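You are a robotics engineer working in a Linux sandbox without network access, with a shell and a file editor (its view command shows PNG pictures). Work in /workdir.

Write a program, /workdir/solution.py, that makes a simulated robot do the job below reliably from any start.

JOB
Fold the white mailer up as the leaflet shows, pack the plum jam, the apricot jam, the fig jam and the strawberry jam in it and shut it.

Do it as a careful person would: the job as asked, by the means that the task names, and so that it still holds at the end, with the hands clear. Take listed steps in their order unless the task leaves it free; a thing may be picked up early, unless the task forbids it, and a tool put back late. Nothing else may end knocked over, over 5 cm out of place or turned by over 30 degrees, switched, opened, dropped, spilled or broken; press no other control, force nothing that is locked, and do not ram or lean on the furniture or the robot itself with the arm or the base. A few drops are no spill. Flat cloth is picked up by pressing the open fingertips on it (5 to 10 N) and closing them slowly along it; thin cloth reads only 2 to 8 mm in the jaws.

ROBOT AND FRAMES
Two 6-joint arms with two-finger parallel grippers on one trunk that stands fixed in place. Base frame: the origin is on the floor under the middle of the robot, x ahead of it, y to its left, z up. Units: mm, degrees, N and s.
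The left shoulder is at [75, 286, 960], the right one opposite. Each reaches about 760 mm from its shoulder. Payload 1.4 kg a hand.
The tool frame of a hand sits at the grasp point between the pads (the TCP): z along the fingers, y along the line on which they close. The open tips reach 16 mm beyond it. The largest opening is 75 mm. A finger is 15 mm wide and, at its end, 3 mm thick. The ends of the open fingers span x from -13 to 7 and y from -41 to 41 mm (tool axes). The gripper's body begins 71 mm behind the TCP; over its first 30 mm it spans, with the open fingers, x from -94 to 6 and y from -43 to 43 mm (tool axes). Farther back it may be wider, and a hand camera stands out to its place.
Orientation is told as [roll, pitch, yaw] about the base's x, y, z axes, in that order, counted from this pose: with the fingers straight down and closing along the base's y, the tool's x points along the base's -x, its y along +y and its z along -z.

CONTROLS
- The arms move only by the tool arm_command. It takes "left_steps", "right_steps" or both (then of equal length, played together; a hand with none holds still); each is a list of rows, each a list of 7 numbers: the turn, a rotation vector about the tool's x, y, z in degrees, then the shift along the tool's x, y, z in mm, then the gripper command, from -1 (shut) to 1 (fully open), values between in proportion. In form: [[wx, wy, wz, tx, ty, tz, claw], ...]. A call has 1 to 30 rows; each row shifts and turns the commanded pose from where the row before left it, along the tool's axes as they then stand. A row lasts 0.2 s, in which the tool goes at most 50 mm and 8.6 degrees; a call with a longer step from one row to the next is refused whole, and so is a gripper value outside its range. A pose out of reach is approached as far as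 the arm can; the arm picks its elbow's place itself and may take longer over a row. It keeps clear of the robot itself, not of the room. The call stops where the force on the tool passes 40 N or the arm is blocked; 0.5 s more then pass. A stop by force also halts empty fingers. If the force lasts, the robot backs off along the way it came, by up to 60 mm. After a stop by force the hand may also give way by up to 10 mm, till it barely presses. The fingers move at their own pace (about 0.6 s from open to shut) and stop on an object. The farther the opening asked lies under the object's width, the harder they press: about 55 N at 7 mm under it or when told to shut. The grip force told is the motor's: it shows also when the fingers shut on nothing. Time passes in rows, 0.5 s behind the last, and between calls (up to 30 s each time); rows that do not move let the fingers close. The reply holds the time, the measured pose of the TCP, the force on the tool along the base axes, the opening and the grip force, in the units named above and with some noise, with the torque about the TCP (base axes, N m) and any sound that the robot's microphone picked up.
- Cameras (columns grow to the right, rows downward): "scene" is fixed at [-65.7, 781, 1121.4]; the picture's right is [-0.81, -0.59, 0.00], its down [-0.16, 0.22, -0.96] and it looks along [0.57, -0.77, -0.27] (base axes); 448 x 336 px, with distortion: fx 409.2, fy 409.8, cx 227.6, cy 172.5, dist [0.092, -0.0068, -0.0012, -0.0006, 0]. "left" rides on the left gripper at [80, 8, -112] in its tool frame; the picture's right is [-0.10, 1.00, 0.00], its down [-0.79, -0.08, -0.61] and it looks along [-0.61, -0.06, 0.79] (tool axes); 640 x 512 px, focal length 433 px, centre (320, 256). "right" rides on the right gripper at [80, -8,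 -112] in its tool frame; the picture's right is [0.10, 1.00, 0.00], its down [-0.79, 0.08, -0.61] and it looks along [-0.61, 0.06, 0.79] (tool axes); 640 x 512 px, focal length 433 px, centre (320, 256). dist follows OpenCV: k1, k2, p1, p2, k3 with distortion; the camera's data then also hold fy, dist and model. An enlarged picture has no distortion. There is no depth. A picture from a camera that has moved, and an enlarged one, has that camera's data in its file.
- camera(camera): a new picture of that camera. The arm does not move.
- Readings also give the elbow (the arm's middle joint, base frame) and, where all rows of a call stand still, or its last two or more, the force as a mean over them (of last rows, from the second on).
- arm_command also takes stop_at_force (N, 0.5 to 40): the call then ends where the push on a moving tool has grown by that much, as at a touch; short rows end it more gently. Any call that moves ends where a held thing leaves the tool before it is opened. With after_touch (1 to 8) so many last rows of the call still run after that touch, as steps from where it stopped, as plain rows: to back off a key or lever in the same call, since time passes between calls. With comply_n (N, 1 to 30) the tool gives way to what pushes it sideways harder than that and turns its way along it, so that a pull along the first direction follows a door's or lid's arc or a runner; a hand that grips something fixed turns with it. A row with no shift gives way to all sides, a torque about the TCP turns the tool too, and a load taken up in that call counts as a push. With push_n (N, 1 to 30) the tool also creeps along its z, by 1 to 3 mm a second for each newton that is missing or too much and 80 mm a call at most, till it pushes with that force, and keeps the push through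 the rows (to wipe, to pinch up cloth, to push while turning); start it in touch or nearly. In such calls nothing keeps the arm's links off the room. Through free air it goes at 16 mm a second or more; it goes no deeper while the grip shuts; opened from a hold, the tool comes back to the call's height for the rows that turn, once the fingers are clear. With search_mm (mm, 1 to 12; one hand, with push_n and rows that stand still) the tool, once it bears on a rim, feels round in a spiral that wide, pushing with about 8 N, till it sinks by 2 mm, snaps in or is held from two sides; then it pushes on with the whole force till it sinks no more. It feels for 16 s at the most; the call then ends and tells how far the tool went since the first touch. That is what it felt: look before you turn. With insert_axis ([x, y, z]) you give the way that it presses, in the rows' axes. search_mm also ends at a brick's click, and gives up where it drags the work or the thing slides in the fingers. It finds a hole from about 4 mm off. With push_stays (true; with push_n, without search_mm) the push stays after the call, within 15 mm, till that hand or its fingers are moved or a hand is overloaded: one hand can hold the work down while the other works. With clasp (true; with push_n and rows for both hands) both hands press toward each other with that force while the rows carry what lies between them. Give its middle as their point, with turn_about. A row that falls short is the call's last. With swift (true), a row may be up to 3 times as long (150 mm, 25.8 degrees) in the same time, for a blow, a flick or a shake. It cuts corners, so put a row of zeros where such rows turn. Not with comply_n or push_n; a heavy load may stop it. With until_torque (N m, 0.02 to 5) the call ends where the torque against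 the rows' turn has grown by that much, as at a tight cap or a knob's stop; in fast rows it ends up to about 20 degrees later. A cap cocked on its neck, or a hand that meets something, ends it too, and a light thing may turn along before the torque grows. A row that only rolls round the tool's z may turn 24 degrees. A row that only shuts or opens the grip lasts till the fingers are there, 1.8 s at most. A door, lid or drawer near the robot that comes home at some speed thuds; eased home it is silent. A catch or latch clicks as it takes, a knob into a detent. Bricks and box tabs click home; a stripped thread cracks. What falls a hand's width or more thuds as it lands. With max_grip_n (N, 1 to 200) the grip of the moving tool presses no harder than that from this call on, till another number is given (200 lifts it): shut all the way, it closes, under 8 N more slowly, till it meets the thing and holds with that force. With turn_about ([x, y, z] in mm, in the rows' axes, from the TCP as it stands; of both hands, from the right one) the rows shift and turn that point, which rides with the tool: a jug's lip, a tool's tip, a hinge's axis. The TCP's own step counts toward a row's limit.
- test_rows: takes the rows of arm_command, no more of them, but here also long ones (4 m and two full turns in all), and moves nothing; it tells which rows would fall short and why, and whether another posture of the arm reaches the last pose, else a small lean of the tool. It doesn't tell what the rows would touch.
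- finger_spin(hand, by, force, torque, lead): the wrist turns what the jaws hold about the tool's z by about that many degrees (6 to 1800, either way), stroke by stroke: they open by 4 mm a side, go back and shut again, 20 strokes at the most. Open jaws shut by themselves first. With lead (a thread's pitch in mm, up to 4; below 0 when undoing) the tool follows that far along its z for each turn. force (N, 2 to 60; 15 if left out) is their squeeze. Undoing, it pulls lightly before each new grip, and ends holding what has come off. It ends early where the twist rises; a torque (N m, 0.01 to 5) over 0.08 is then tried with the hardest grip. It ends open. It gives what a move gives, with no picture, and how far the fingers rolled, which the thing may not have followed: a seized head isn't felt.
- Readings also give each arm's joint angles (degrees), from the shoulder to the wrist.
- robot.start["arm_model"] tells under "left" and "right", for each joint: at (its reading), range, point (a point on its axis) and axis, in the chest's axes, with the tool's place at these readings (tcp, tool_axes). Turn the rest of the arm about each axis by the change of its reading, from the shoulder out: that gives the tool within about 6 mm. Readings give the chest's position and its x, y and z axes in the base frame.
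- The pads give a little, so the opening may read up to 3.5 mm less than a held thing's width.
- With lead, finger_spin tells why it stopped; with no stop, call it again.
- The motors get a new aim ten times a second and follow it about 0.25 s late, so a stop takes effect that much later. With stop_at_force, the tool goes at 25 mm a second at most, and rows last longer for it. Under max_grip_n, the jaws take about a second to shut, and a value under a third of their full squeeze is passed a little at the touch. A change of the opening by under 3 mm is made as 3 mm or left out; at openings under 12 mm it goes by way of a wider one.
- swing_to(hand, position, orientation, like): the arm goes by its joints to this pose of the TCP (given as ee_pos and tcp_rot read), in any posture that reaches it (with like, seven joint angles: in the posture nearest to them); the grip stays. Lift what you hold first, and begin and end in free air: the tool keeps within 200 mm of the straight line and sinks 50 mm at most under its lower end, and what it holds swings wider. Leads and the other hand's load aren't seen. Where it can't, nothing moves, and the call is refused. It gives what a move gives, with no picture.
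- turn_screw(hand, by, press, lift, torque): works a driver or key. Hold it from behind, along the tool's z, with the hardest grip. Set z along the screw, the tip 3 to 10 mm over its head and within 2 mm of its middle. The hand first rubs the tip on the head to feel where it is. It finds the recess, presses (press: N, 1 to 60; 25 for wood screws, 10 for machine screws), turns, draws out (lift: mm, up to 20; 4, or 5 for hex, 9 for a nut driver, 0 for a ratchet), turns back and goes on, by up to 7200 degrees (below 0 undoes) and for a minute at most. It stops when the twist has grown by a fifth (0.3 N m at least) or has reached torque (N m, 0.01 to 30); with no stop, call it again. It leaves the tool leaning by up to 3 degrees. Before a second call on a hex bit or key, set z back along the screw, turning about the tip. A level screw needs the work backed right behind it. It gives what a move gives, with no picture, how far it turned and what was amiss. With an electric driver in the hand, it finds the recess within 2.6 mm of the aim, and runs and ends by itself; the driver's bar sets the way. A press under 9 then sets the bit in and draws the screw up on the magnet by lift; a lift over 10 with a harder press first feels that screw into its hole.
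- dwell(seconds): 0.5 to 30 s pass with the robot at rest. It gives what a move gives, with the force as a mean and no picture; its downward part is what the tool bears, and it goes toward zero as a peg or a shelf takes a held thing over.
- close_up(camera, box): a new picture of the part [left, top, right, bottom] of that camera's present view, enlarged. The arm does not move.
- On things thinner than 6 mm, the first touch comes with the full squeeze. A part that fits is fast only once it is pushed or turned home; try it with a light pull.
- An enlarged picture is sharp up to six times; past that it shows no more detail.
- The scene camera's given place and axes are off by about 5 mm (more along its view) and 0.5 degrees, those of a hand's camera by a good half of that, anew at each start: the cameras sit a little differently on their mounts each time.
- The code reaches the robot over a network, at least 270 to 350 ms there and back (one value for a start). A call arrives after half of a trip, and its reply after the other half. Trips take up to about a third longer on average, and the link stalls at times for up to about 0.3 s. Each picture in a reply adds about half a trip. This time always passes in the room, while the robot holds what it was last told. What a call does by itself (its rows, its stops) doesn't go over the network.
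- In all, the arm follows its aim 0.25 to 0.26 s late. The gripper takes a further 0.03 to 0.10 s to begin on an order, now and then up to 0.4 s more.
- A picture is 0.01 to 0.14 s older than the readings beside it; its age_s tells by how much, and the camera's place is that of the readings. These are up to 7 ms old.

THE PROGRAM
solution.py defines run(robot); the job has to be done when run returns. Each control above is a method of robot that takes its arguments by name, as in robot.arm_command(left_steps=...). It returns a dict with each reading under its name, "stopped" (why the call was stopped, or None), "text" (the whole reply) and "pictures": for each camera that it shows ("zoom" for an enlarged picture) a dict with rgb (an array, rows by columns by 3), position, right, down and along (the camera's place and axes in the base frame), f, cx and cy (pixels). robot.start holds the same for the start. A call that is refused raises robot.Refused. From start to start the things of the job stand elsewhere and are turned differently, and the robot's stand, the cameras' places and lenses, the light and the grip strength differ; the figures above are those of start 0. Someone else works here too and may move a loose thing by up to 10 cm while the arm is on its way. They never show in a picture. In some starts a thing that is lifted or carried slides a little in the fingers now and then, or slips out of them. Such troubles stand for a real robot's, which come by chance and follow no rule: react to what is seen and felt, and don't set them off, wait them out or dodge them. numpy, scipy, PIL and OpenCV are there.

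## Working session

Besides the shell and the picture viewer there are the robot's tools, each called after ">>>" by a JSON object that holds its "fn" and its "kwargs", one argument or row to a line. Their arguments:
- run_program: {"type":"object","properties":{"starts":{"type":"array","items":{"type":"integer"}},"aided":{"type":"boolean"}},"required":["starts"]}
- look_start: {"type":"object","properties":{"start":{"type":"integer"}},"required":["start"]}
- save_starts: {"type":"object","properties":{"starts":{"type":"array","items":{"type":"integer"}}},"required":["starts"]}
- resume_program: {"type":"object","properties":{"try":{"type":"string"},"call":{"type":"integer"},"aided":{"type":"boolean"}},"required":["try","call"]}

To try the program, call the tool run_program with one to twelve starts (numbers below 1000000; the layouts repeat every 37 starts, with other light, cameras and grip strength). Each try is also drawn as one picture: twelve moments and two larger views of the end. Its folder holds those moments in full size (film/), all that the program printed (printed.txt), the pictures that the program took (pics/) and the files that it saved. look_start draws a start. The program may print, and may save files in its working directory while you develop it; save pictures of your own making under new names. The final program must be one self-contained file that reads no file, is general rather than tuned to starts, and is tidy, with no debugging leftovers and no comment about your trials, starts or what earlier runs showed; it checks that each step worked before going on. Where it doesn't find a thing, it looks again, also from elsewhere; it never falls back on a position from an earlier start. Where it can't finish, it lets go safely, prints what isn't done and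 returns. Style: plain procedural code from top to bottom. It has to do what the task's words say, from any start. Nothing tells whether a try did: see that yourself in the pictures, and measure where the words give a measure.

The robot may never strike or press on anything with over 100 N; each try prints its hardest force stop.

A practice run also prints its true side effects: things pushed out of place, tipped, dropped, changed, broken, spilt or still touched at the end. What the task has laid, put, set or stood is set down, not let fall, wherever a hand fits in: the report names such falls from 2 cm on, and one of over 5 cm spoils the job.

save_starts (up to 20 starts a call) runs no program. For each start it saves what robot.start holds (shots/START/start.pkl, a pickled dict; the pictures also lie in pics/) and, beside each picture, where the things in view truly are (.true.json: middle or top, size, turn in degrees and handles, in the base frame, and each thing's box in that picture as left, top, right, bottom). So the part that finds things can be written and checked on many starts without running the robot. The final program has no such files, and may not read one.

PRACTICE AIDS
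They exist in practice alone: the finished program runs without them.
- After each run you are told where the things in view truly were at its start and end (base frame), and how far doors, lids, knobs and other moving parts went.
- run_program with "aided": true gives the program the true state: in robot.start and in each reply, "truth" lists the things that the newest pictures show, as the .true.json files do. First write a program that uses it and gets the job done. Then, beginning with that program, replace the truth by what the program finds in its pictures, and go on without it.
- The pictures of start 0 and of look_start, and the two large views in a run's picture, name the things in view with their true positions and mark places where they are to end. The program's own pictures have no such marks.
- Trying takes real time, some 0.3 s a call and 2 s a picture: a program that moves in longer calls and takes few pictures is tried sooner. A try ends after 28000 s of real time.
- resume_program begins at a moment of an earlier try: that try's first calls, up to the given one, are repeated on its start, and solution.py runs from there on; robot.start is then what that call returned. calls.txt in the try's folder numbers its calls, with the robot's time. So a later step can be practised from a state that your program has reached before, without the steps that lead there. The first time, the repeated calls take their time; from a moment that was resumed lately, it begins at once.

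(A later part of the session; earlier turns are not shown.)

```bash
cd /workdir && ls && ls src dev && wc -l src/*.py && cat dev/mk.sh && cat dev/h.py
```

```text
__pycache__
dev
pics
runs
shots
solution.py
src
start0
summ.py
dev:
base.py
bf.py
bf2.py
bw.sh
cal1.py
cal2.py
cal3.py
card.py
comp.py
dry.py
e1.py
e10.py
e11.py
e2.py
e3.py
e4.py
e5.py
e6.py
e7.py
e8.py
e9.py
edges.py
ftest.py
g.sh
h.py
j.py
jdata.py
jev2.py
jev3.py
jev4.py
jev5.py
jeval.py
jtest.py
kin.py
kinfit.py
l.sh
last.sh
lay.py
layouts.py
lt.sh
map.py
mk.sh
mont.py
off.py
ov.py
r.py
rect.py
roll.sh
s.py
s_old.py
src_079
src_081
src_old
src_v2
t1.py
t2.py
t3.py
t4.py
t5.py
top.py
vfit.py
views.py
vis0.py
vtest.py
x.py

src:
a_geo.py
b_card.py
c_est.py
d_move.py
e_find.py
f_place.py
g_fold.py
h_pack.py
  149 src/a_geo.py
   98 src/b_card.py
  387 src/c_est.py
  261 src/d_move.py
  192 src/e_find.py
  163 src/f_place.py
  504 src/g_fold.py
  240 src/h_pack.py
 1994 total
#!/bin/bash
cd /workdir; cat src/[a-y]_*.py dev/h.py "$@" > solution.py; python3 -m py_compile solution.py


# ---- dev harness
import pickle, time, traceback
np.set_printoptions(precision=1,suppress=True,linewidth=220)
LOG=open('log.txt','w')
D=SimpleNamespace(shares=[],n=0,T={},fresh=set(),verbose=True)
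def say(*a): print(*a,file=LOG,flush=True)
SHORT={'front wall':'front','back wall':'back','lid':'lid','tuck flap':'tuck'}
for _n,_s in (('left',1),('right',-1)):
    for _a,_b in (('outer wall','outer'),('wall top','top'),('inner wall','inner'),('front ear','front ear'),('back ear','back ear'),('lid wing','wing')): SHORT[f'{_n} {_a}']=(_b,_s)
LONG={v:'white mailer '+k for k,v in SHORT.items()}
def nm(k): return k if isinstance(k,str) else ''.join(w[0] for w in k[0].split())+'.LR'[k[1]]
def tfolds(): return {SHORT[n[13:]]:t['now'] for n,t in D.T.items() if 'now' in t and n[13:] in SHORT}
def tbox():
    m=D.T.get('white mailer')
    return None if m is None else np.array([*m['centre'][:2],m['yaw']+90])
def tstate():
    m=D.T.get('white mailer')
    if m is None: return ''
    return ' '.join(f'{nm(k)}={v:.0f}' for k,v in tfolds().items() if abs(v)>1.5 and LONG[k] in D.fresh and k not in getattr(S,'locked',()))+f" B{tbox()}"+(f" tilt{m['tilt']} z{m['centre'][2]}" if m['tilt'] else '')
def local(p):
    o,A=box_frame(S.x); return (p-o)@A
class Spy:
    def __init__(s,r): s.r=r; s.Refused=getattr(r,'Refused',Exception); s.start=r.start; s.eat(r.start)
    def eat(s,r):
        if 'truth' in r: D.fresh={t['name'] for t in r['truth']}
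        for t in r.get('truth',[]): D.T[t['name']]=t
    def __getattr__(s,k):
        def f(**a):
            try: r=getattr(s.r,k)(**a)
            except s.Refused as e: say('   !! refused',k,str(e)[:200]); raise
            D.n+=1; s.eat(r)
            for l in r['text'].split('\n'):
                if k=='arm_command' and l.strip() and not l.startswith(('left_','right_','chest','clock')) and 'joints allow' not in l and 'stops so far' not in l and ('held thing' not in l or S.carrying): say('   !!',D.n,l[:150],*([r['left_contact_force'],r['right_contact_force']] if 'limit' in l else []))
            return r
        return f
def st(tag='',*hands):
    o=[]
    for h in hands:
        p,R=true_pose(h); A=box_frame(S.x)[1]
        o+=[h[0],local(p+TIP*R[:,2]).round(),'F',(np.array(S.reading[h+'_contact_force'])@A).round(),'g',gap(h),round(squeeze(h))]
    say('  .',D.n,tag,*o,tstate())
def snap(size=110,at=(0,0,50)):
    print('snap',file=open('snaps.txt','a')); p=D.scene
    d=world(at)-p['position']; u=p['cx']+p['f']*(d@p['right'])/(d@p['along']); v=p['cy']+p['f']*(d@p['down'])/(d@p['along'])
    h=size*p['f']/(d@p['along'])
    S.robot.close_up(camera='scene',box=[int(max(0,u-h*4/3)),int(max(0,v-h)),int(min(448,u+h*4/3)),int(min(336,v+h))])
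def checkpoint(name):
    pickle.dump(({k:v for k,v in vars(S).items() if k!='robot'},vars(D)),open(f'cp_{name}.pkl','wb'))
def resume(robot,tr,name):
    a,b=pickle.load(open(f'/workdir/runs/{tr}/cp_{name}.pkl','rb'))
    S.pressed=set(WINGS); vars(S).update(a); vars(D).update(b); S.robot=Spy(robot)
def _safe(f,/,*a,**k):
    try: f(*a,**k)
    except Exception: say('   ?? harness',traceback.format_exc()[-300:])
def _wrap(name,before=None,after=None):
    f=globals()[name]
    def g(*a,**k):
        if before: _safe(before,*a,**k)
        r=f(*a,**k)
        if after: _safe(after,r,*a,**k)
        return r
    globals()[name]=g
def _desc(a):
    if isinstance(a,SimpleNamespace): return f"{a.hand[0]} {a.score:.0f} {np.round(a.option,0).tolist() if not any(isinstance(o,tuple) for o in np.atleast_1d(np.array(a.option,object))) else [o if isinstance(o,tuple) else round(o) for o in a.option]}"
    return nm(a) if isinstance(a,tuple) and isinstance(a[0],str) else str(a)
def _title(n):
    def f(*a,**k):
        if not S.holding and not S.carrying: checkpoint(D.n)
        say(f"== {D.n} t{S.reading.get('clock',0):.0f}",n,*map(_desc,[*a,*k.values()]),S.x[BOX].round())
    return f
for _n in 'slide drag lift_flap fold_flap press_flap hold_down grip_wall raise_front_wall raise_back_wall fold_ear roll_over latch close_side pack_jar square_wing reopen_lid shut_lid recover find_jars fold_up pack shut'.split(): _wrap(_n,_title(_n))
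def _looked(v,hand):
    if v is not None: pickle.dump((dict(vars(v),tones=None,clear=None),S.x,S.P,tbox(),tfolds(),D.T),open(f'v{D.n:03d}.pkl','wb'))
_wrap('look',None,_looked)
_wrap('fit_view',None,lambda r,*a,**k: D.shares.append(round(float(r),2)))
def _bf0(v,*a): D.shares=[]; D.l0=local(true_pose(v.hand)[0]); D.unsure=[n for n in CREASES if spread(n)>3]
def _bf1(r,v,*a):
    T=tfolds(); say('  fit',D.n,v.hand[0],D.shares,'' if r else 'FAILED','moved',(local(true_pose(v.hand)[0])-D.l0).round(),*(['off',(S.x[BOX]-tbox()).round()] if tbox() is not None else []),
        *[f"{nm(n)}={fold(n):.0f}~{spread(n):.0f}/{T.get(n,np.nan):.0f}{'' if LONG[n] in D.fresh else '?'}"+('WRONG' if LONG[n] in D.fresh and spread(n)<5 and abs(T[n]-fold(n))>6 else '') for n in CREASES if n in D.unsure or (LONG[n] in D.fresh and abs(T.get(n,0)-fold(n))>6 and n not in S.locked)])
_wrap('best_fit',_bf0,_bf1)
_wrap('drive',None,lambda r,ways,*a,**k: st('',*[h for h in ways if S.aim[h].p[2]<TABLE+getattr(D,"zlog",130) or S.carrying]) if any(S.aim[h].p[2]<TABLE+getattr(D,"zlog",130) for h in ways) or S.carrying else None)
_wrap('set_jaws',None,lambda r,h,*a,**k: st('jaws',h))
_wrap('lids_in',None,lambda r,*a,**k: say('  lids',D.n,*[l.round() for l in r],'true',*[np.array(t['centre']) for n,t in D.T.items() if n.endswith(' jam') and 'goal' not in n and n in D.fresh]))
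_wrap('table_edge_in',None,lambda r,v: say('  edge in',D.n,v.hand[0],r))
_wrap('locate',None,lambda r,*a: say('  located',D.n,S.x[BOX],tstate()))
_wrap('find_table_edge',None,lambda r,*a: say('  edge',r))
_wrap('check_lid',None,lambda r: say('  lid seen at',fold('lid'),tstate()))
def _ups(s,*a): Exception.__init__(s,*a); say('   !! UPSET',D.n,*a,'in',[f.name for f in traceback.extract_stack()[-8:-1] if f.name not in('g','<lambda>')])
Upset.__init__=_ups
Unfinished.__init__=lambda s,*a:(Exception.__init__(s,*a),say('   !! UNFINISHED',D.n,*a))[0]
_run=run
def run(robot):
    D.scene={k:v for k,v in robot.start['pictures']['scene'].items() if k!='rgb'}
    try: _run(Spy(robot))
    except Exception: say('   !! ERROR',traceback.format_exc())
    say('== end',D.n,S.reading.get('clock'),tstate())
```

```bash
cd /workdir && cat src/a_geo.py src/b_card.py src/c_est.py
```

```text
"""Folds a roll-end mailer from its flat blank, packs four jars of jam in it and shuts it.

Units are mm, degrees and N. A pose is a pair (TCP position, tool axes).
"""
import re
from functools import partial
from itertools import product
from types import SimpleNamespace

import cv2
import numpy as np
from scipy.spatial.distance import cdist

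TABLE = 770.0
SIDE = {'left': 1, 'right': -1}
OTHER = {'left': 'right', 'right': 'left'}
UP = np.array([0.0, 0.0, 1.0])
S = SimpleNamespace()


class Upset(Exception):
    """A stroke went wrong and can be tried again."""


class Unfinished(Exception):
    """A step of the job could not be done."""


# ---------------------------------------------------------------- geometry

def sin(angle):
    return np.sin(np.radians(angle))


def cos(angle):
    return np.cos(np.radians(angle))


def rot(vector):
    return cv2.Rodrigues(np.radians(np.asarray(vector, float)))[0]


def cross(a, b):
    return np.array([a[1] * b[2] - a[2] * b[1], a[2] * b[0] - a[0] * b[2], a[0] * b[1] - a[1] * b[0]])


def rot_vector(R):
    return np.degrees(cv2.Rodrigues(R)[0][:, 0])


def heading(azimuth):
    return np.array([cos(azimuth), sin(azimuth), 0.0])


def wrapped(angle):
    return (angle + 180.0) % 360.0 - 180.0


def tool_axes(yaw, toward=0.0, lean=0.0):
    """The tool points down, is turned by yaw, then leans till its fingers point toward an azimuth."""
    return rot(lean * heading(toward - 90)) @ rot(yaw * UP) @ np.diag([-1.0, 1.0, -1.0])


def roll_pitch_yaw(R):
    M = R @ tool_axes(0)
    return np.degrees([np.arctan2(M[2, 1], M[2, 2]), -np.arcsin(M[2, 0]), np.arctan2(M[1, 0], M[0, 0])])


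# ---------------------------------------------------------------- the arms

JOINT_LOW = np.array([-148.0, -88, 2, -88, 2, -118])
JOINT_HIGH = np.array([173.0, 118, 175, 88, 178, 118])
JOINT_STIFFNESS = np.array([300.0, 330, 260, 14, 14, 8])    # N m / rad, motor and gears together
MOTOR_GIVE = np.array([0.12, 0.12, 0.15, 3.7, 4.3, 6.3])     # degrees / N m
FRICTION_LAG = np.array([0.08, 0.18, 0.25, 0.6, 0.4, 0.25])
TIP = 16.0
FINGER_BALLS = np.array([(1, 2, 11, 5), (-4, 3, -3, 8), (-2, 5, -18, 8), (-18, 5, -18, 8), (-6, 9, -38, 12), (-30, 9, -38, 12),
                         (-8, 12, -55, 14), (-48, 12, -55, 14)], float)
BODY_BALLS = np.array([(x, y, -81, 15) for x in (-79, -56, -32, -9) for y in (-28, 0, 28)]
                      + [(x, y, -82, 11) for x in (-58, -27) for y in (-49, 49)] + [(-44, 0, z, 30) for z in (-115, -150, -185)]
                      + [(15, 3, -133, 8), (45, 6, -126, 8), (80, 8, -112, 19)], float)
FINGERS = 2 * len(FINGER_BALLS)


def joints_for(hand, p, R):
    """The joint angles of a pose, and the reach that is to spare there."""
    s = SIDE[hand]
    z = R[:, 2]
    wrist = p - 166.3 * z - 44.0 * R[:, 0] - [60, 300 * s, 960]
    azimuth = np.arctan2(wrist[1], wrist[0])
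    out = heading(np.degrees(azimuth))
    pitch = np.arctan2(-z[2], z @ out)
    swing = np.arcsin(np.clip(z @ cross(UP, out), -1, 1))
    back = -(out * np.sin(pitch) + UP * np.cos(pitch))
    roll = np.arctan2(cross(back, R[:, 0]) @ z, back @ R[:, 0])
    r, h = wrist @ out - 20 - 74 * np.cos(pitch), wrist[2] + 74 * np.sin(pitch)
    upper, fore = 264.0, 252.24
    d = np.clip(np.hypot(r, h), 30, upper + fore - 1e-6)
    shoulder = np.arctan2(r, h) - np.arccos((upper ** 2 + d ** 2 - fore ** 2) / (2 * upper * d))
    elbow = np.pi - np.arccos((upper ** 2 + fore ** 2 - d ** 2) / (2 * upper * fore)) + np.arctan2(60, 245)
    q = [-s * azimuth, shoulder, elbow, pitch - shoulder - elbow + np.pi / 2, np.pi / 2 + s * swing, -s * roll]
    return np.degrees(q), upper + fore - np.hypot(r, h)


def margin(hand, p, R):
    q, spare = joints_for(hand, p, R)
    return min(np.min(q - JOINT_LOW), np.min(JOINT_HIGH - q), spare)


def chain(hand, q):
    """The pose at these joint angles, with each joint's axis and a point on it."""
    s = SIDE[hand]
    offsets = ([60, 300 * s, 960], [20, 0, 0], [0, 0, 264], [245, 0, 60], [74, 0, 0], [0, 0, 0])
    own_axes = ([0, 0, -s], [0, 1, 0], [0, 1, 0], [0, 1, 0], [0, 0, s], [-s, 0, 0])
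    p, A, points, axes = np.zeros(3), np.eye(3), [], []
    for offset, axis, angle in zip(offsets, np.array(own_axes, float), q - [0, 0, 90, 0, 90, 0]):
        p = p + A @ offset
        points.append(p)
        axes.append(A @ axis)
        A = A @ rot(axis * angle)
    R = A @ [[0, 0, 1], [0, 1, 0], [-1, 0, 0]]
    return p + R @ [44, 0, 166.3], R, np.array(points), np.array(axes)


def torques(points, axes, at, force):
    """The joint torques in N m that a force at a point gives."""
    return np.sum(axes * np.cross(at - points, force), axis=1) / 1000


def gravity(hand, q):
    p, R, points, axes = chain(hand, q)
    masses = ((1.0, points[2], 1), (0.8, points[3], 2), (0.4, points[4], 3), (0.7, p + R @ [-44, 0, -100], 5))
    return sum(torques(points, axes, at, -9.81 * m * UP) * (np.arange(6) <= last) for m, at, last in masses)


def bulk(hand, p, R, opening):
    """Rows of (x, y, z, radius): balls that fill the fingers, then the gripper and its camera, then the forearm."""
    finger = FINGER_BALLS + [0, opening / 2, 0, 0]
    own = np.r_[finger, finger * [1, -1, 1, 1], BODY_BALLS * [1, SIDE[hand], 1, 1]]
    elbow, wrist, knuckle = chain(hand, joints_for(hand, p, R)[0])[2][2:5]
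    arm = np.r_[np.linspace(knuckle, wrist, 3), np.linspace(wrist, elbow, 7)[1:]]
    return np.r_[np.c_[p + own[:, :3] @ R.T, own[:, 3]], np.c_[arm, np.full(len(arm), 35.0)]]


def outward(hand, point):
    """The azimuth from the arm's foot to a point."""
    return np.degrees(np.arctan2(point[1] - 300 * SIDE[hand], point[0] - 60))


# ---------------------------------------------------------------- the mailer
# Its own frame: u runs from the front wall to the lid, v to the left, z up, from the middle of the floor.

CARD = 2.8


def mirrored(points, su=1, sv=1):
    return [(su * u, sv * v) for u, v in points]


def symmetric(half):
    return half + mirrored(half[::-1], sv=-1)


def die_line():
    """For each panel its parent, a point on its crease, the way it lies from there, and its outline."""
    notch = [(-120 + 10.5 * cos(a), 10.5 * sin(a)) for a in (15, 45, 70, 90)]
    corner = [(265 + 22 * sin(a), 49.5 + 22 * cos(a)) for a in (0, 22, 45, 68, 90)]
    ear = [(59, 84.8), (59, 132), (63, 136.3), (100, 136.3), (114.3, 113), (117, 84.8)]
    wing = [(122, 76.7), (123.5, 89), (131, 102), (145, 115), (169, 128.5), (203, 128.5), (222, 76.7)]
    panels = {
        'floor': (None, (0, 0), (0, 0), symmetric([(-57.5, 88.2), (57.5, 88.2)])),
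        'front': ('floor', (-57.5, 0), (-1, 0), symmetric(notch + [(-120, 84.8), (-57.5, 84.8)])),
        'back': ('floor', (57.5, 0), (1, 0), symmetric([(57.5, 84.5), (120.5, 84.5)])),
        'lid': ('back', (120.5, 0), (1, 0), symmetric([(120.5, 76.7), (231, 76.7)])),
        'tuck': ('lid', (231, 0), (1, 0), symmetric([(231, 71.5)] + corner))}
    strips = (('outer', [(57.5, 88.2), (57.5, 151.3)]), ('top', [(53.8, 151.3), (53.5, 158)]),
              ('inner', [(53.5, 158), (50.5, 216), (40, 216), (38, 219), (20, 219), (18, 216)]))
    for s in (1, -1):
        parent = 'floor'
        for name, half in strips:
            panels[name, s] = (parent, (0, half[0][1] * s), (0, s), mirrored(half + mirrored(half[::-1], -1), sv=s))
            parent = (name, s)
        panels['front ear', s] = ('front', (0, 84.8 * s), (0, s), mirrored(ear, -1, s))
        panels['back ear', s] = ('back', (0, 84.8 * s), (0, s), mirrored(ear, 1, s))
        panels['wing', s] = ('lid', (0, 76.7 * s), (0, s), mirrored(wing, 1, s))
    return panels


PANELS = die_line()
CREASES = list(PANELS)[1:]
SLOTS = [mirrored([(18, 79.5), (18, 83.5), (41, 83.5), (41, 79.5)], su, sv) for su in (1, -1) for sv in (1, -1)]


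def panel_frames(folds):
    """For each panel (R, t), which take (u, v, height over the card's mid-plane) into the mailer's frame."""
    frames = {'floor': (np.eye(3), CARD / 2 * UP)}
    for name in CREASES:
        parent, at, way, _ = PANELS[name]
        R, t = frames[parent]
        Q, at = rot(np.array([way[1], -way[0], 0.0]) * folds.get(name, 0.0)), np.array([*at, 0.0])
        frames[name] = (R @ Q, t + R @ (at - Q @ at))
    return frames


def family(name):
    """The numbers of a panel and of all that hang on it."""
    return [list(PANELS).index(name)] + [k for child in CREASES if PANELS[child][0] == name for k in family(child)]


def within(outline, point):
    return cv2.pointPolygonTest(np.float32(outline), (float(point[0]), float(point[1])), False) >= 0


def edge_samples(step=5.0):
    """Rows of (panel number, u, v, outward normal, whether it is a cut edge) along every panel's outline."""
    rows = []
    for k, (name, (_, _, _, outline)) in enumerate(PANELS.items()):
        for ring in [outline] + (SLOTS if name == 'floor' else []):
            corners = np.array(ring, float)
            for a, b in zip(corners, np.roll(corners, -1, axis=0)):
                length = np.linalg.norm(b - a)
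                if length < step:
                    continue
                normal = np.array([b[1] - a[1], a[0] - b[0]]) / length
                if within(ring, (a + b) / 2 + 0.3 * normal) == (ring is outline):
                    normal = -normal
                for share in (np.arange(length // step) + 0.5) / (length // step):
                    point = a + (b - a) * share
                    joined = ring is outline and any(within(p[3], point + 0.4 * normal) for p in PANELS.values())
                    rows.append([k, *point, *normal, not joined])
    return np.array(rows)


def panel_raster():
    """The panel number at each half millimetre of the blank, from u = -130 and v = -230; 255 is air."""
    raster = np.full((920, 860), 255, np.uint8)
    for k, outline in [*enumerate(p[3] for p in PANELS.values()), *((255, slot) for slot in SLOTS)]:
        cv2.fillPoly(raster, [np.int32(np.round((np.array(outline) + [130, 230]) * 2))], k)
    return raster


EDGES = edge_samples()
RASTER = panel_raster()
SPOTS = np.array([(RASTER[row, column], column / 2 - 130, row / 2 - 230) for row in range(0, 920, 20) for column in range(0, 860, 20)
                  if RASTER[row, column] < 255] + EDGES[::2, :3].tolist())


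# ---------------------------------------------------------------- what is known, and how well
# One vector S.x with its covariance S.P holds, for each arm, how the true joints differ from their readings and
# how the camera sits; then the mailer's place on the table and the angle of each crease.

OFFSET, FLEX, SLACK, LAG, PLAY, MOUNT = (np.arange(a, b) for a, b in ((0, 6), (6, 10), (10, 12), (12, 18), (18, 24), (24, 30)))
ARM = {'left': np.arange(30), 'right': 30 + np.arange(30)}
BOX = 60 + np.arange(3)
FOLD = {name: 63 + k for k, name in enumerate(CREASES)}
PLAY_SPREAD = 0.22
ARM_SPREAD = np.r_[[1.5, 2, 2, 2, 2, 2], [0.15, 0.3, 0.6, 0.6], [0.4, 0.4], [0.25] + [0.1] * 5, [PLAY_SPREAD] * 6,
                   [2.5, 2, 3, 0.3, 0.3, 0.3]]


def begin_estimate():
    S.x = np.zeros(63 + len(CREASES))
    S.x[BOX] = 420, 200, 0
    S.P = np.diag(np.r_[ARM_SPREAD, ARM_SPREAD, [200, 200, 90], np.zeros(len(CREASES))] ** 2)


def expect(index, value, spread):
    """Replaces what was known about these numbers."""
    S.x[index] = value
    S.P[index, :] = 0
    S.P[:, index] = 0
    S.P[index, index] = np.square(spread)


def doubt(index, spread):
    S.P[index, index] += np.square(spread)


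def folds(x):
    return {name: x[k] for name, k in FOLD.items()}


def fold(name):
    return S.x[FOLD[name]]


def spread(name):
    return np.sqrt(S.P[FOLD[name], FOLD[name]])


def box_frame(x):
    return np.array([*x[BOX[:2]], TABLE]), rot(x[BOX[2]] * UP)


def world(point):
    origin, A = box_frame(S.x)
    return origin + np.asarray(point, float) @ A.T


def joint_error(x, hand, load, way):
    """True minus read joint angles, under these gravity torques and after moving this way."""
    a = x[ARM[hand]]
    return (a[OFFSET] + a[PLAY] + a[LAG] * way + np.r_[0, a[FLEX], 0] * load
            + np.r_[0, 0, 0, a[SLACK], 0] * np.tanh(load / 0.1))


def read_joints(hand):
    roll, pitch, yaw = S.reading[hand + '_tcp_rot']
    R = rot([0, 0, yaw]) @ rot([0, pitch, 0]) @ rot([roll, 0, 0]) @ tool_axes(0)
    return joints_for(hand, np.array(S.reading[hand + '_ee_pos'], float), R)[0]


def true_pose(hand):
    q = read_joints(hand)
    return chain(hand, q + joint_error(S.x, hand, gravity(hand, q), S.way[hand]))[:2]


def fingertips(hand):
    p, R = true_pose(hand)
    return p + TIP * R[:, 2]


def gap(hand):
    return S.reading[hand + '_finger_gap']


def update(residuals, prior, free, scale, noise):
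    """Moves S.x to where it best explains residuals(x), outliers aside; returns the covariance there."""
    mean, P = prior
    free = free[np.diag(P)[free] > 1e-8]
    for _ in range(2):
        r = residuals(S.x)
        J = np.zeros((len(r), len(mean)))
        for k in free:
            x = S.x.copy()
            x[k] += 0.01
            J[:, k] = (residuals(x) - r) / 0.01
        weighted = J.T / (noise ** 2 * (1 + (r / scale) ** 2))
        posterior = np.linalg.solve(np.eye(len(mean)) + P @ weighted @ J, P)
        S.x = mean + posterior @ weighted @ (J @ (S.x - mean) - r)
    return (posterior + posterior.T) / 2


# ---------------------------------------------------------------- pictures

FINGER = np.array([(x, y, z) for z, back, thick in ((16, -4, 3), (-11, -23, 7), (-37, -42, 18), (-51, -58, 25), (-62, -75, 25))
                   for x in (back, 6) for y in (0, thick)], float)


def camera_mount(x, hand):
    """The camera's place and its right, down and along axes in the tool's frame."""
    s = SIDE[hand]
    along = np.array([-0.6095, -0.0597 * s, 0.7906])
    right = np.array([-0.0975 * s, 0.9952, 0.0])
    a = x[ARM[hand]][MOUNT]
    return a[:3] + [80, 7.85 * s, -111.45], rot(a[3:]) @ np.column_stack([right, np.cross(along, right), along])


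def camera_pose(x, view):
    p, R = chain(view.hand, view.q + joint_error(x, view.hand, view.load, view.way))[:2]
    place, axes = camera_mount(x, view.hand)
    return p + R @ place, R @ axes


def project(view, camera, points):
    local = (points - camera[0]) @ camera[1]
    return view.centre + view.f * local[..., :2] / np.maximum(local[..., 2:], 1.0)


def rays(view, camera, pixels):
    flat = (pixels - view.centre) / view.f
    return np.concatenate([flat, np.ones_like(flat[..., :1])], axis=-1) @ camera[1].T


def sample(image, pixels):
    """The image's values at these pixels, zero beyond its border."""
    pixels = np.float32(pixels)
    if not len(pixels):
        return np.zeros(pixels.shape[:-1] + image.shape[2:])
    values = cv2.remap(image, pixels.reshape(len(pixels), -1, 2), None, cv2.INTER_LINEAR)
    return values.reshape(pixels.shape[:-1] + image.shape[2:])


def make_view(hand, picture):
    """A hand camera's picture with the state of the arms."""
    q, other = read_joints(hand), OTHER[hand]
    return prepared(SimpleNamespace(hand=hand, q=q, load=gravity(hand, q), way=S.way[hand].copy(), gap=gap(hand), rgb=picture['rgb'],
                                    f=picture['f'], centre=np.array([picture['cx'], picture['cy']]) - 0.5,
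                                    other=bulk(other, *true_pose(other), gap(other))))


def prepared(view):
    """Adds to a view where neither hand hides anything, and its log brightness and warmth."""
    view.clear = np.ones(view.rgb.shape[:2], np.float32)
    view.clear[385:] = 0
    for s in (1, -1):
        finger = project(view, camera_mount(S.x, view.hand), (FINGER + [0, view.gap / 2, 0]) * [1, s, 1])
        for k in range(0, len(FINGER) - 4, 4):
            cv2.fillConvexPoly(view.clear, cv2.convexHull(np.int32(finger[k:k + 8])), 0)
    camera = camera_pose(S.x, view)
    for ball, pixel in zip(view.other, project(view, camera, view.other[:, :3])):
        depth = (ball[:3] - camera[0]) @ camera[1][:, 2]
        if depth > 40:
            cv2.circle(view.clear, np.int32(pixel).tolist(), int((ball[3] + 4) * view.f / depth), 0, -1)
    view.clear = cv2.erode(view.clear, np.ones((15, 15)), borderValue=0)
    logs = np.log(cv2.GaussianBlur(view.rgb.astype(np.float32), (0, 0), 0.7) + 12)
    bright = logs.mean(axis=2)
    view.tones = np.dstack([bright - np.percentile(bright[:385], 92), logs[..., 0] - logs[..., 2]])
    return view


def look(hand):
    return make_view(hand, S.robot.camera(camera=hand)['pictures'][hand])


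def fit_fingertips(views):
    """Finds how the camera sits on its gripper from where the open fingertips show in these views."""
    view = views[0]
    grey = np.percentile([v.rgb.mean(axis=2) for v in views], 70, axis=0).astype(np.float32)
    tips = np.array([[5.7, s * (view.gap / 2 + 2), 15.6] for s in (1, -1)])
    seen = []
    for u, v in np.int32(project(view, camera_mount(S.x, view.hand), tips)) - 25:
        patch = cv2.resize(grey[v:v + 60, u:u + 50], None, fx=4, fy=4)
        dark = patch < (np.percentile(patch[-30:], 10) + np.median(patch[:40])) / 2
        labels = cv2.connectedComponents(np.uint8(dark))[1]
        rows, columns = np.nonzero(labels == np.bincount(labels[-8:][dark[-8:]], minlength=1).argmax())
        seen.append([u + columns[rows < rows.min() + 10].mean() / 4 - 0.4, v + rows.min() / 4 - 0.5])
    S.P = update(lambda x: (project(view, camera_mount(x, view.hand), tips) - seen).ravel(),
                 (S.x, S.P), ARM[view.hand][MOUNT], 25, 1.0)


def panel_poses(x):
    origin, A = box_frame(x)
    frames = panel_frames(folds(x))
    return np.array([A @ frames[name][0] for name in PANELS]), np.array([origin + A @ frames[name][1] for name in PANELS])


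def on_panels(poses, panel, points):
    return np.einsum('nij,nj->ni', poses[0][panel], points) + poses[1][panel]


def first_panel(poses, eye, directions):
    """For each ray the number of the panel that it meets first, or -1, and how far along the ray that is."""
    starts = np.einsum('kj,kji->ki', eye - poses[1], poses[0])[:, None]
    along = directions @ poses[0]
    depth = -starts[..., 2] / np.where(np.abs(along[..., 2]) < 1e-9, 1e-9, along[..., 2])
    cell = np.int32(np.clip((starts[..., :2] + depth[..., None] * along[..., :2] + [130.25, 230.25]) * 2, 0, [859, 919]))
    depth[(RASTER[cell[..., 1], cell[..., 0]] != np.arange(len(PANELS))[:, None]) | (depth < 0)] = np.inf
    return np.where(np.isfinite(depth.min(axis=0)), depth.argmin(axis=0), -1), depth.min(axis=0)


def outline(x, view, whole=False):
    """The places where the view should show white card end, at the table or at a brown cut edge.

    Each has its panel, its point there, its pixel and the picture's direction away from the white.
    With whole, those that the gripper hides or that lie beyond the picture are kept.
    """
    camera, poses = camera_pose(x, view), panel_poses(x)
    panel, cut = EDGES[:, 0].astype(int), EDGES[:, 5] > 0
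    facing = np.sign(np.sum((camera[0] - poses[1]) * poses[0][:, :, 2], axis=1))
    near = np.c_[EDGES[:, 1:3], facing[panel] * CARD / 2]
    far, outward = near * [1, 1, -1], np.c_[EDGES[:, 3:5], np.zeros(len(EDGES))]

    def pixels(points):
        return project(view, camera, on_panels(poses, panel, points))

    def first(at):
        return first_panel(poses, camera[0], rays(view, camera, at))

    at, behind = pixels(near), pixels(far)
    normal = (pixels(near + np.cross(outward, UP)) - at)[:, ::-1] * [1, -1]
    normal /= np.linalg.norm(normal, axis=1, keepdims=True) + 1e-9
    normal *= np.sign(np.sum(normal * (pixels(near + outward) - at), axis=1, keepdims=True))
    stripe = cut & (np.sum((behind - at) * normal, axis=1) > 1.5)
    depth = (on_panels(poses, panel, near) - camera[0]) @ camera[1][:, 2]
    middle = (at + behind) / 2
    shown = (depth > 30) & (first(middle)[1] > depth - 1.5)
    inside, inside_depth = first(middle - 4 * normal)
    outside, outside_depth = first(np.where(stripe[:, None], behind, middle) + 4 * normal)
    own = shown & (inside == panel) & (stripe & (outside_depth > depth - 6) | (outside < 0))
    beyond = shown & stripe & (outside >= 0) & (outside_depth > depth + 6)
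    panel, points = np.r_[panel[own], panel[beyond]], np.r_[near[own], far[beyond]]
    at, normal = np.r_[at[own], behind[beyond]], np.r_[normal[own], -normal[beyond]]
    use = whole | (sample(view.clear, at) > 0.99)
    return SimpleNamespace(panel=panel[use], points=points[use], at=at[use], normal=normal[use])


def contrast(view, at, normal):
    """How much the picture turns from white to brown or dark across these places; 1 is a clear edge."""
    (bright, warm), (bright_out, warm_out) = (np.moveaxis(sample(view.tones, at + d * normal), -1, 0) for d in (-1.5, 1.5))
    white = np.clip((0.55 - np.minimum(warm, sample(view.tones, at - 3.5 * normal)[..., 1])) / 0.2, 0, 1) * np.clip((bright + 1.3) / 0.4, 0, 1)
    return white * np.maximum((warm_out - warm) / 0.25 + np.clip(bright - bright_out - 0.1, 0, 0.5), 0)


def contrast_along(view, edges, steps):
    normal = edges.normal[:, None]
    return contrast(view, edges.at[:, None] + steps[:, None] * normal, normal)


def support(x, view):
    """How well the view bears this state out: outline that shows counts for it, outline that does not against it."""
    edges = outline(x, view)
    if not len(edges.at):
        return 0.0
    steps = np.arange(-3.0, 3.1)
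    return np.sum((np.minimum(contrast_along(view, edges, steps), 1) * (1 - 0.1 * np.abs(steps))).max(axis=1) - 0.35)


def search_pose(view, span, turn):
    """The mailer's pose, within span and turn of the estimate, whose outline the view shows best."""
    camera, edges = camera_pose(S.x, view), outline(S.x, view, whole=True)
    origin = box_frame(S.x)[0]
    points = on_panels(panel_poses(S.x), edges.panel, edges.points) - origin
    bins = np.degrees(np.arctan2(edges.normal[:, 1], edges.normal[:, 0]))
    pixels = np.dstack(np.meshgrid(np.arange(0.0, 640), np.arange(0.0, 386)))
    maps = [np.minimum(contrast(view, pixels, heading(a)[:2]), 1) * view.clear[:386] for a in range(0, 360, 30)]
    best = np.zeros(3)
    for cell, spans, turns in ((span / 9, span, turn), (span / 30, span / 6, min(span / 15, turn))):
        blur = int(cell * view.f / np.linalg.norm(origin - camera[0])) // 2 * 2 + 3
        wide = np.pad([(cv2.blur(cv2.dilate(m, np.ones((blur, blur))), (blur, blur)) - 0.35) * view.clear[:386] for m in maps],
                      ((0, 0), (1, 1), (1, 1)))
        shifts = best[:2] + np.reshape(np.meshgrid(*[np.arange(-spans, spans + 0.01, cell)] * 2), (2, -1)).T
        results = []
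        for angle in best[2] + np.linspace(-turns, turns, 2 * int(turns / cell * 2.5) + 1):
            at = project(view, camera, origin + points @ rot(angle * UP).T + np.c_[shifts, np.zeros(len(shifts))][:, None])
            at = np.int32(np.clip(at + 1.5, 0, [641, 387]))
            scores = wide[np.int32(np.round((bins - angle) / 30)) % 12, at[..., 1], at[..., 0]].sum(axis=1)
            scores -= 6 * (np.sum(shifts ** 2, axis=1) / span ** 2 + (angle / turn) ** 2)
            results.append((scores.max(), *shifts[scores.argmax()], angle))
        best = np.array(max(results)[1:])
    return S.x[BOX] + best


def search_fold(view, k, mean, spread):
    """The angle of one crease that the view bears out best."""
    def score(angle):
        x = S.x.copy()
        x[k] = angle
        return support(x, view) - ((angle - mean) / spread) ** 2

    reach = min(3 * spread, 110)
    angles = mean + np.linspace(-reach, reach, 2 * int(reach / 2.5) + 1)
    return max(np.minimum(angles, 92) if k == FOLD['lid'] else angles, key=score)


def match_edges(view, reach):
    """Finds the mailer's outline within reach pixels of where it should be."""
    edges = outline(S.x, view)
    edges.tried = edges.panel
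    if len(edges.at) < 15:
        return None
    steps = np.arange(-reach - 0.5, reach + 0.51, 0.5)
    line = contrast_along(view, edges, steps)
    k, rows = (np.minimum(line, 1.5) + 0.1 * line - 0.3 * np.abs(steps) / reach)[:, 1:-1].argmax(axis=1) + 1, np.arange(len(line))
    before, peak, after = line[rows, k - 1], line[rows, k], line[rows, k + 1]
    offset = steps[k] + 0.25 * np.clip((before - after) / np.minimum(before - 2 * peak + after, -1e-6), -2, 2)
    edges.at += offset[:, None] * edges.normal
    for name in ('panel', 'points', 'at', 'normal'):
        setattr(edges, name, getattr(edges, name)[peak > 0.35])
    return edges if len(edges.at) >= 12 else None


def edge_residuals(x, view, edges):
    at = project(view, camera_pose(x, view), on_panels(panel_poses(x), edges.panel, edges.points))
    return np.sum((at - edges.at) * edges.normal, axis=1)


def jump_to(view, pose, free):
    """Moves the estimate till the view shows the mailer as at this pose; returns the prior that goes with that.

    Where the errors of the arm cannot explain so long a jump, the mailer has been moved.
    """
    corners = np.array([[u, v, z] for u in (-80, 120) for v in (-120, 120) for z in (0.0, 60.0)])

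    def corner_places(x):
        (origin, A), (eye, axes) = box_frame(x), camera_pose(x, view)
        return ((origin + corners @ A.T - eye) @ axes).ravel()

    mean, P = S.x, S.P.copy()
    found = mean.copy()
    found[BOX] = pose
    for moved in (False, True):
        S.x = found
        P[BOX, BOX] += moved * np.square([60.0, 60.0, 15.0])
        update(lambda x: corner_places(x) - corner_places(found), (mean, P), free, 1e3, 2.0)
        jump = (S.x - mean)[free]
        if jump @ np.linalg.pinv(P[np.ix_(free, free)]) @ jump < 25:
            break
    return mean, P


def fit_view(view, span=20.0, turn=6.0):
    """Refines the estimate by one view, searching within span and turn of it.

    Returns the share of the outline in view that fits. A crease that was in doubt stays so unless its panel fits.
    """
    free = np.r_[ARM[view.hand], BOX, list(FOLD.values())]
    unsure = [name for name in CREASES if spread(name) > 3]
    rough = bool(np.diag(S.P)[ARM[view.hand][OFFSET]][3:].sum() > 9)
    mean, P = prior = jump_to(view, search_pose(view, span, turn), free)
    for reach in (30, 24, 18, 14) * rough + (10, 6, 3):
        edges = match_edges(view, reach)
        if edges is None:
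            return 0.0
        S.P = update(lambda x: edge_residuals(x, view, edges), prior, free, max(reach / 3, 1.2), max(reach / 2, 2.5))
        for k in [FOLD[name] for name in unsure if reach == 10]:
            S.x[k] = search_fold(view, k, mean[k], np.sqrt(P[k, k]))
    fitting = edges.panel[np.abs(edge_residuals(S.x, view, edges)) < 2]
    for name in unsure:
        k = FOLD[name]
        if np.isin(fitting, family(name)).sum() < max(5, 0.4 * np.isin(edges.tried, family(name)).sum()):
            expect(k, mean[k], np.sqrt(P[k, k]))
    return len(fitting) / max(len(edges.tried), 40)


def best_fit(view, searches):
    """Fits a view by one (start, span, turn) after another till it fits well, and tells whether it does.

    The wider a search is, the better its fit has to be to count.
    """
    x, P = S.x, S.P
    best = (0.4, x, P)
    for start, span, turn in searches:
        S.x, S.P = x.copy(), P.copy()
        S.x[BOX] = start
        share = fit_view(view, span, turn)
        if share > best[0] + 0.17 * (span > 20):
            best = (share, S.x, S.P)
        if best[0] > 0.6:
            break
    S.x, S.P = best[1:]
    return S.x is not x
```

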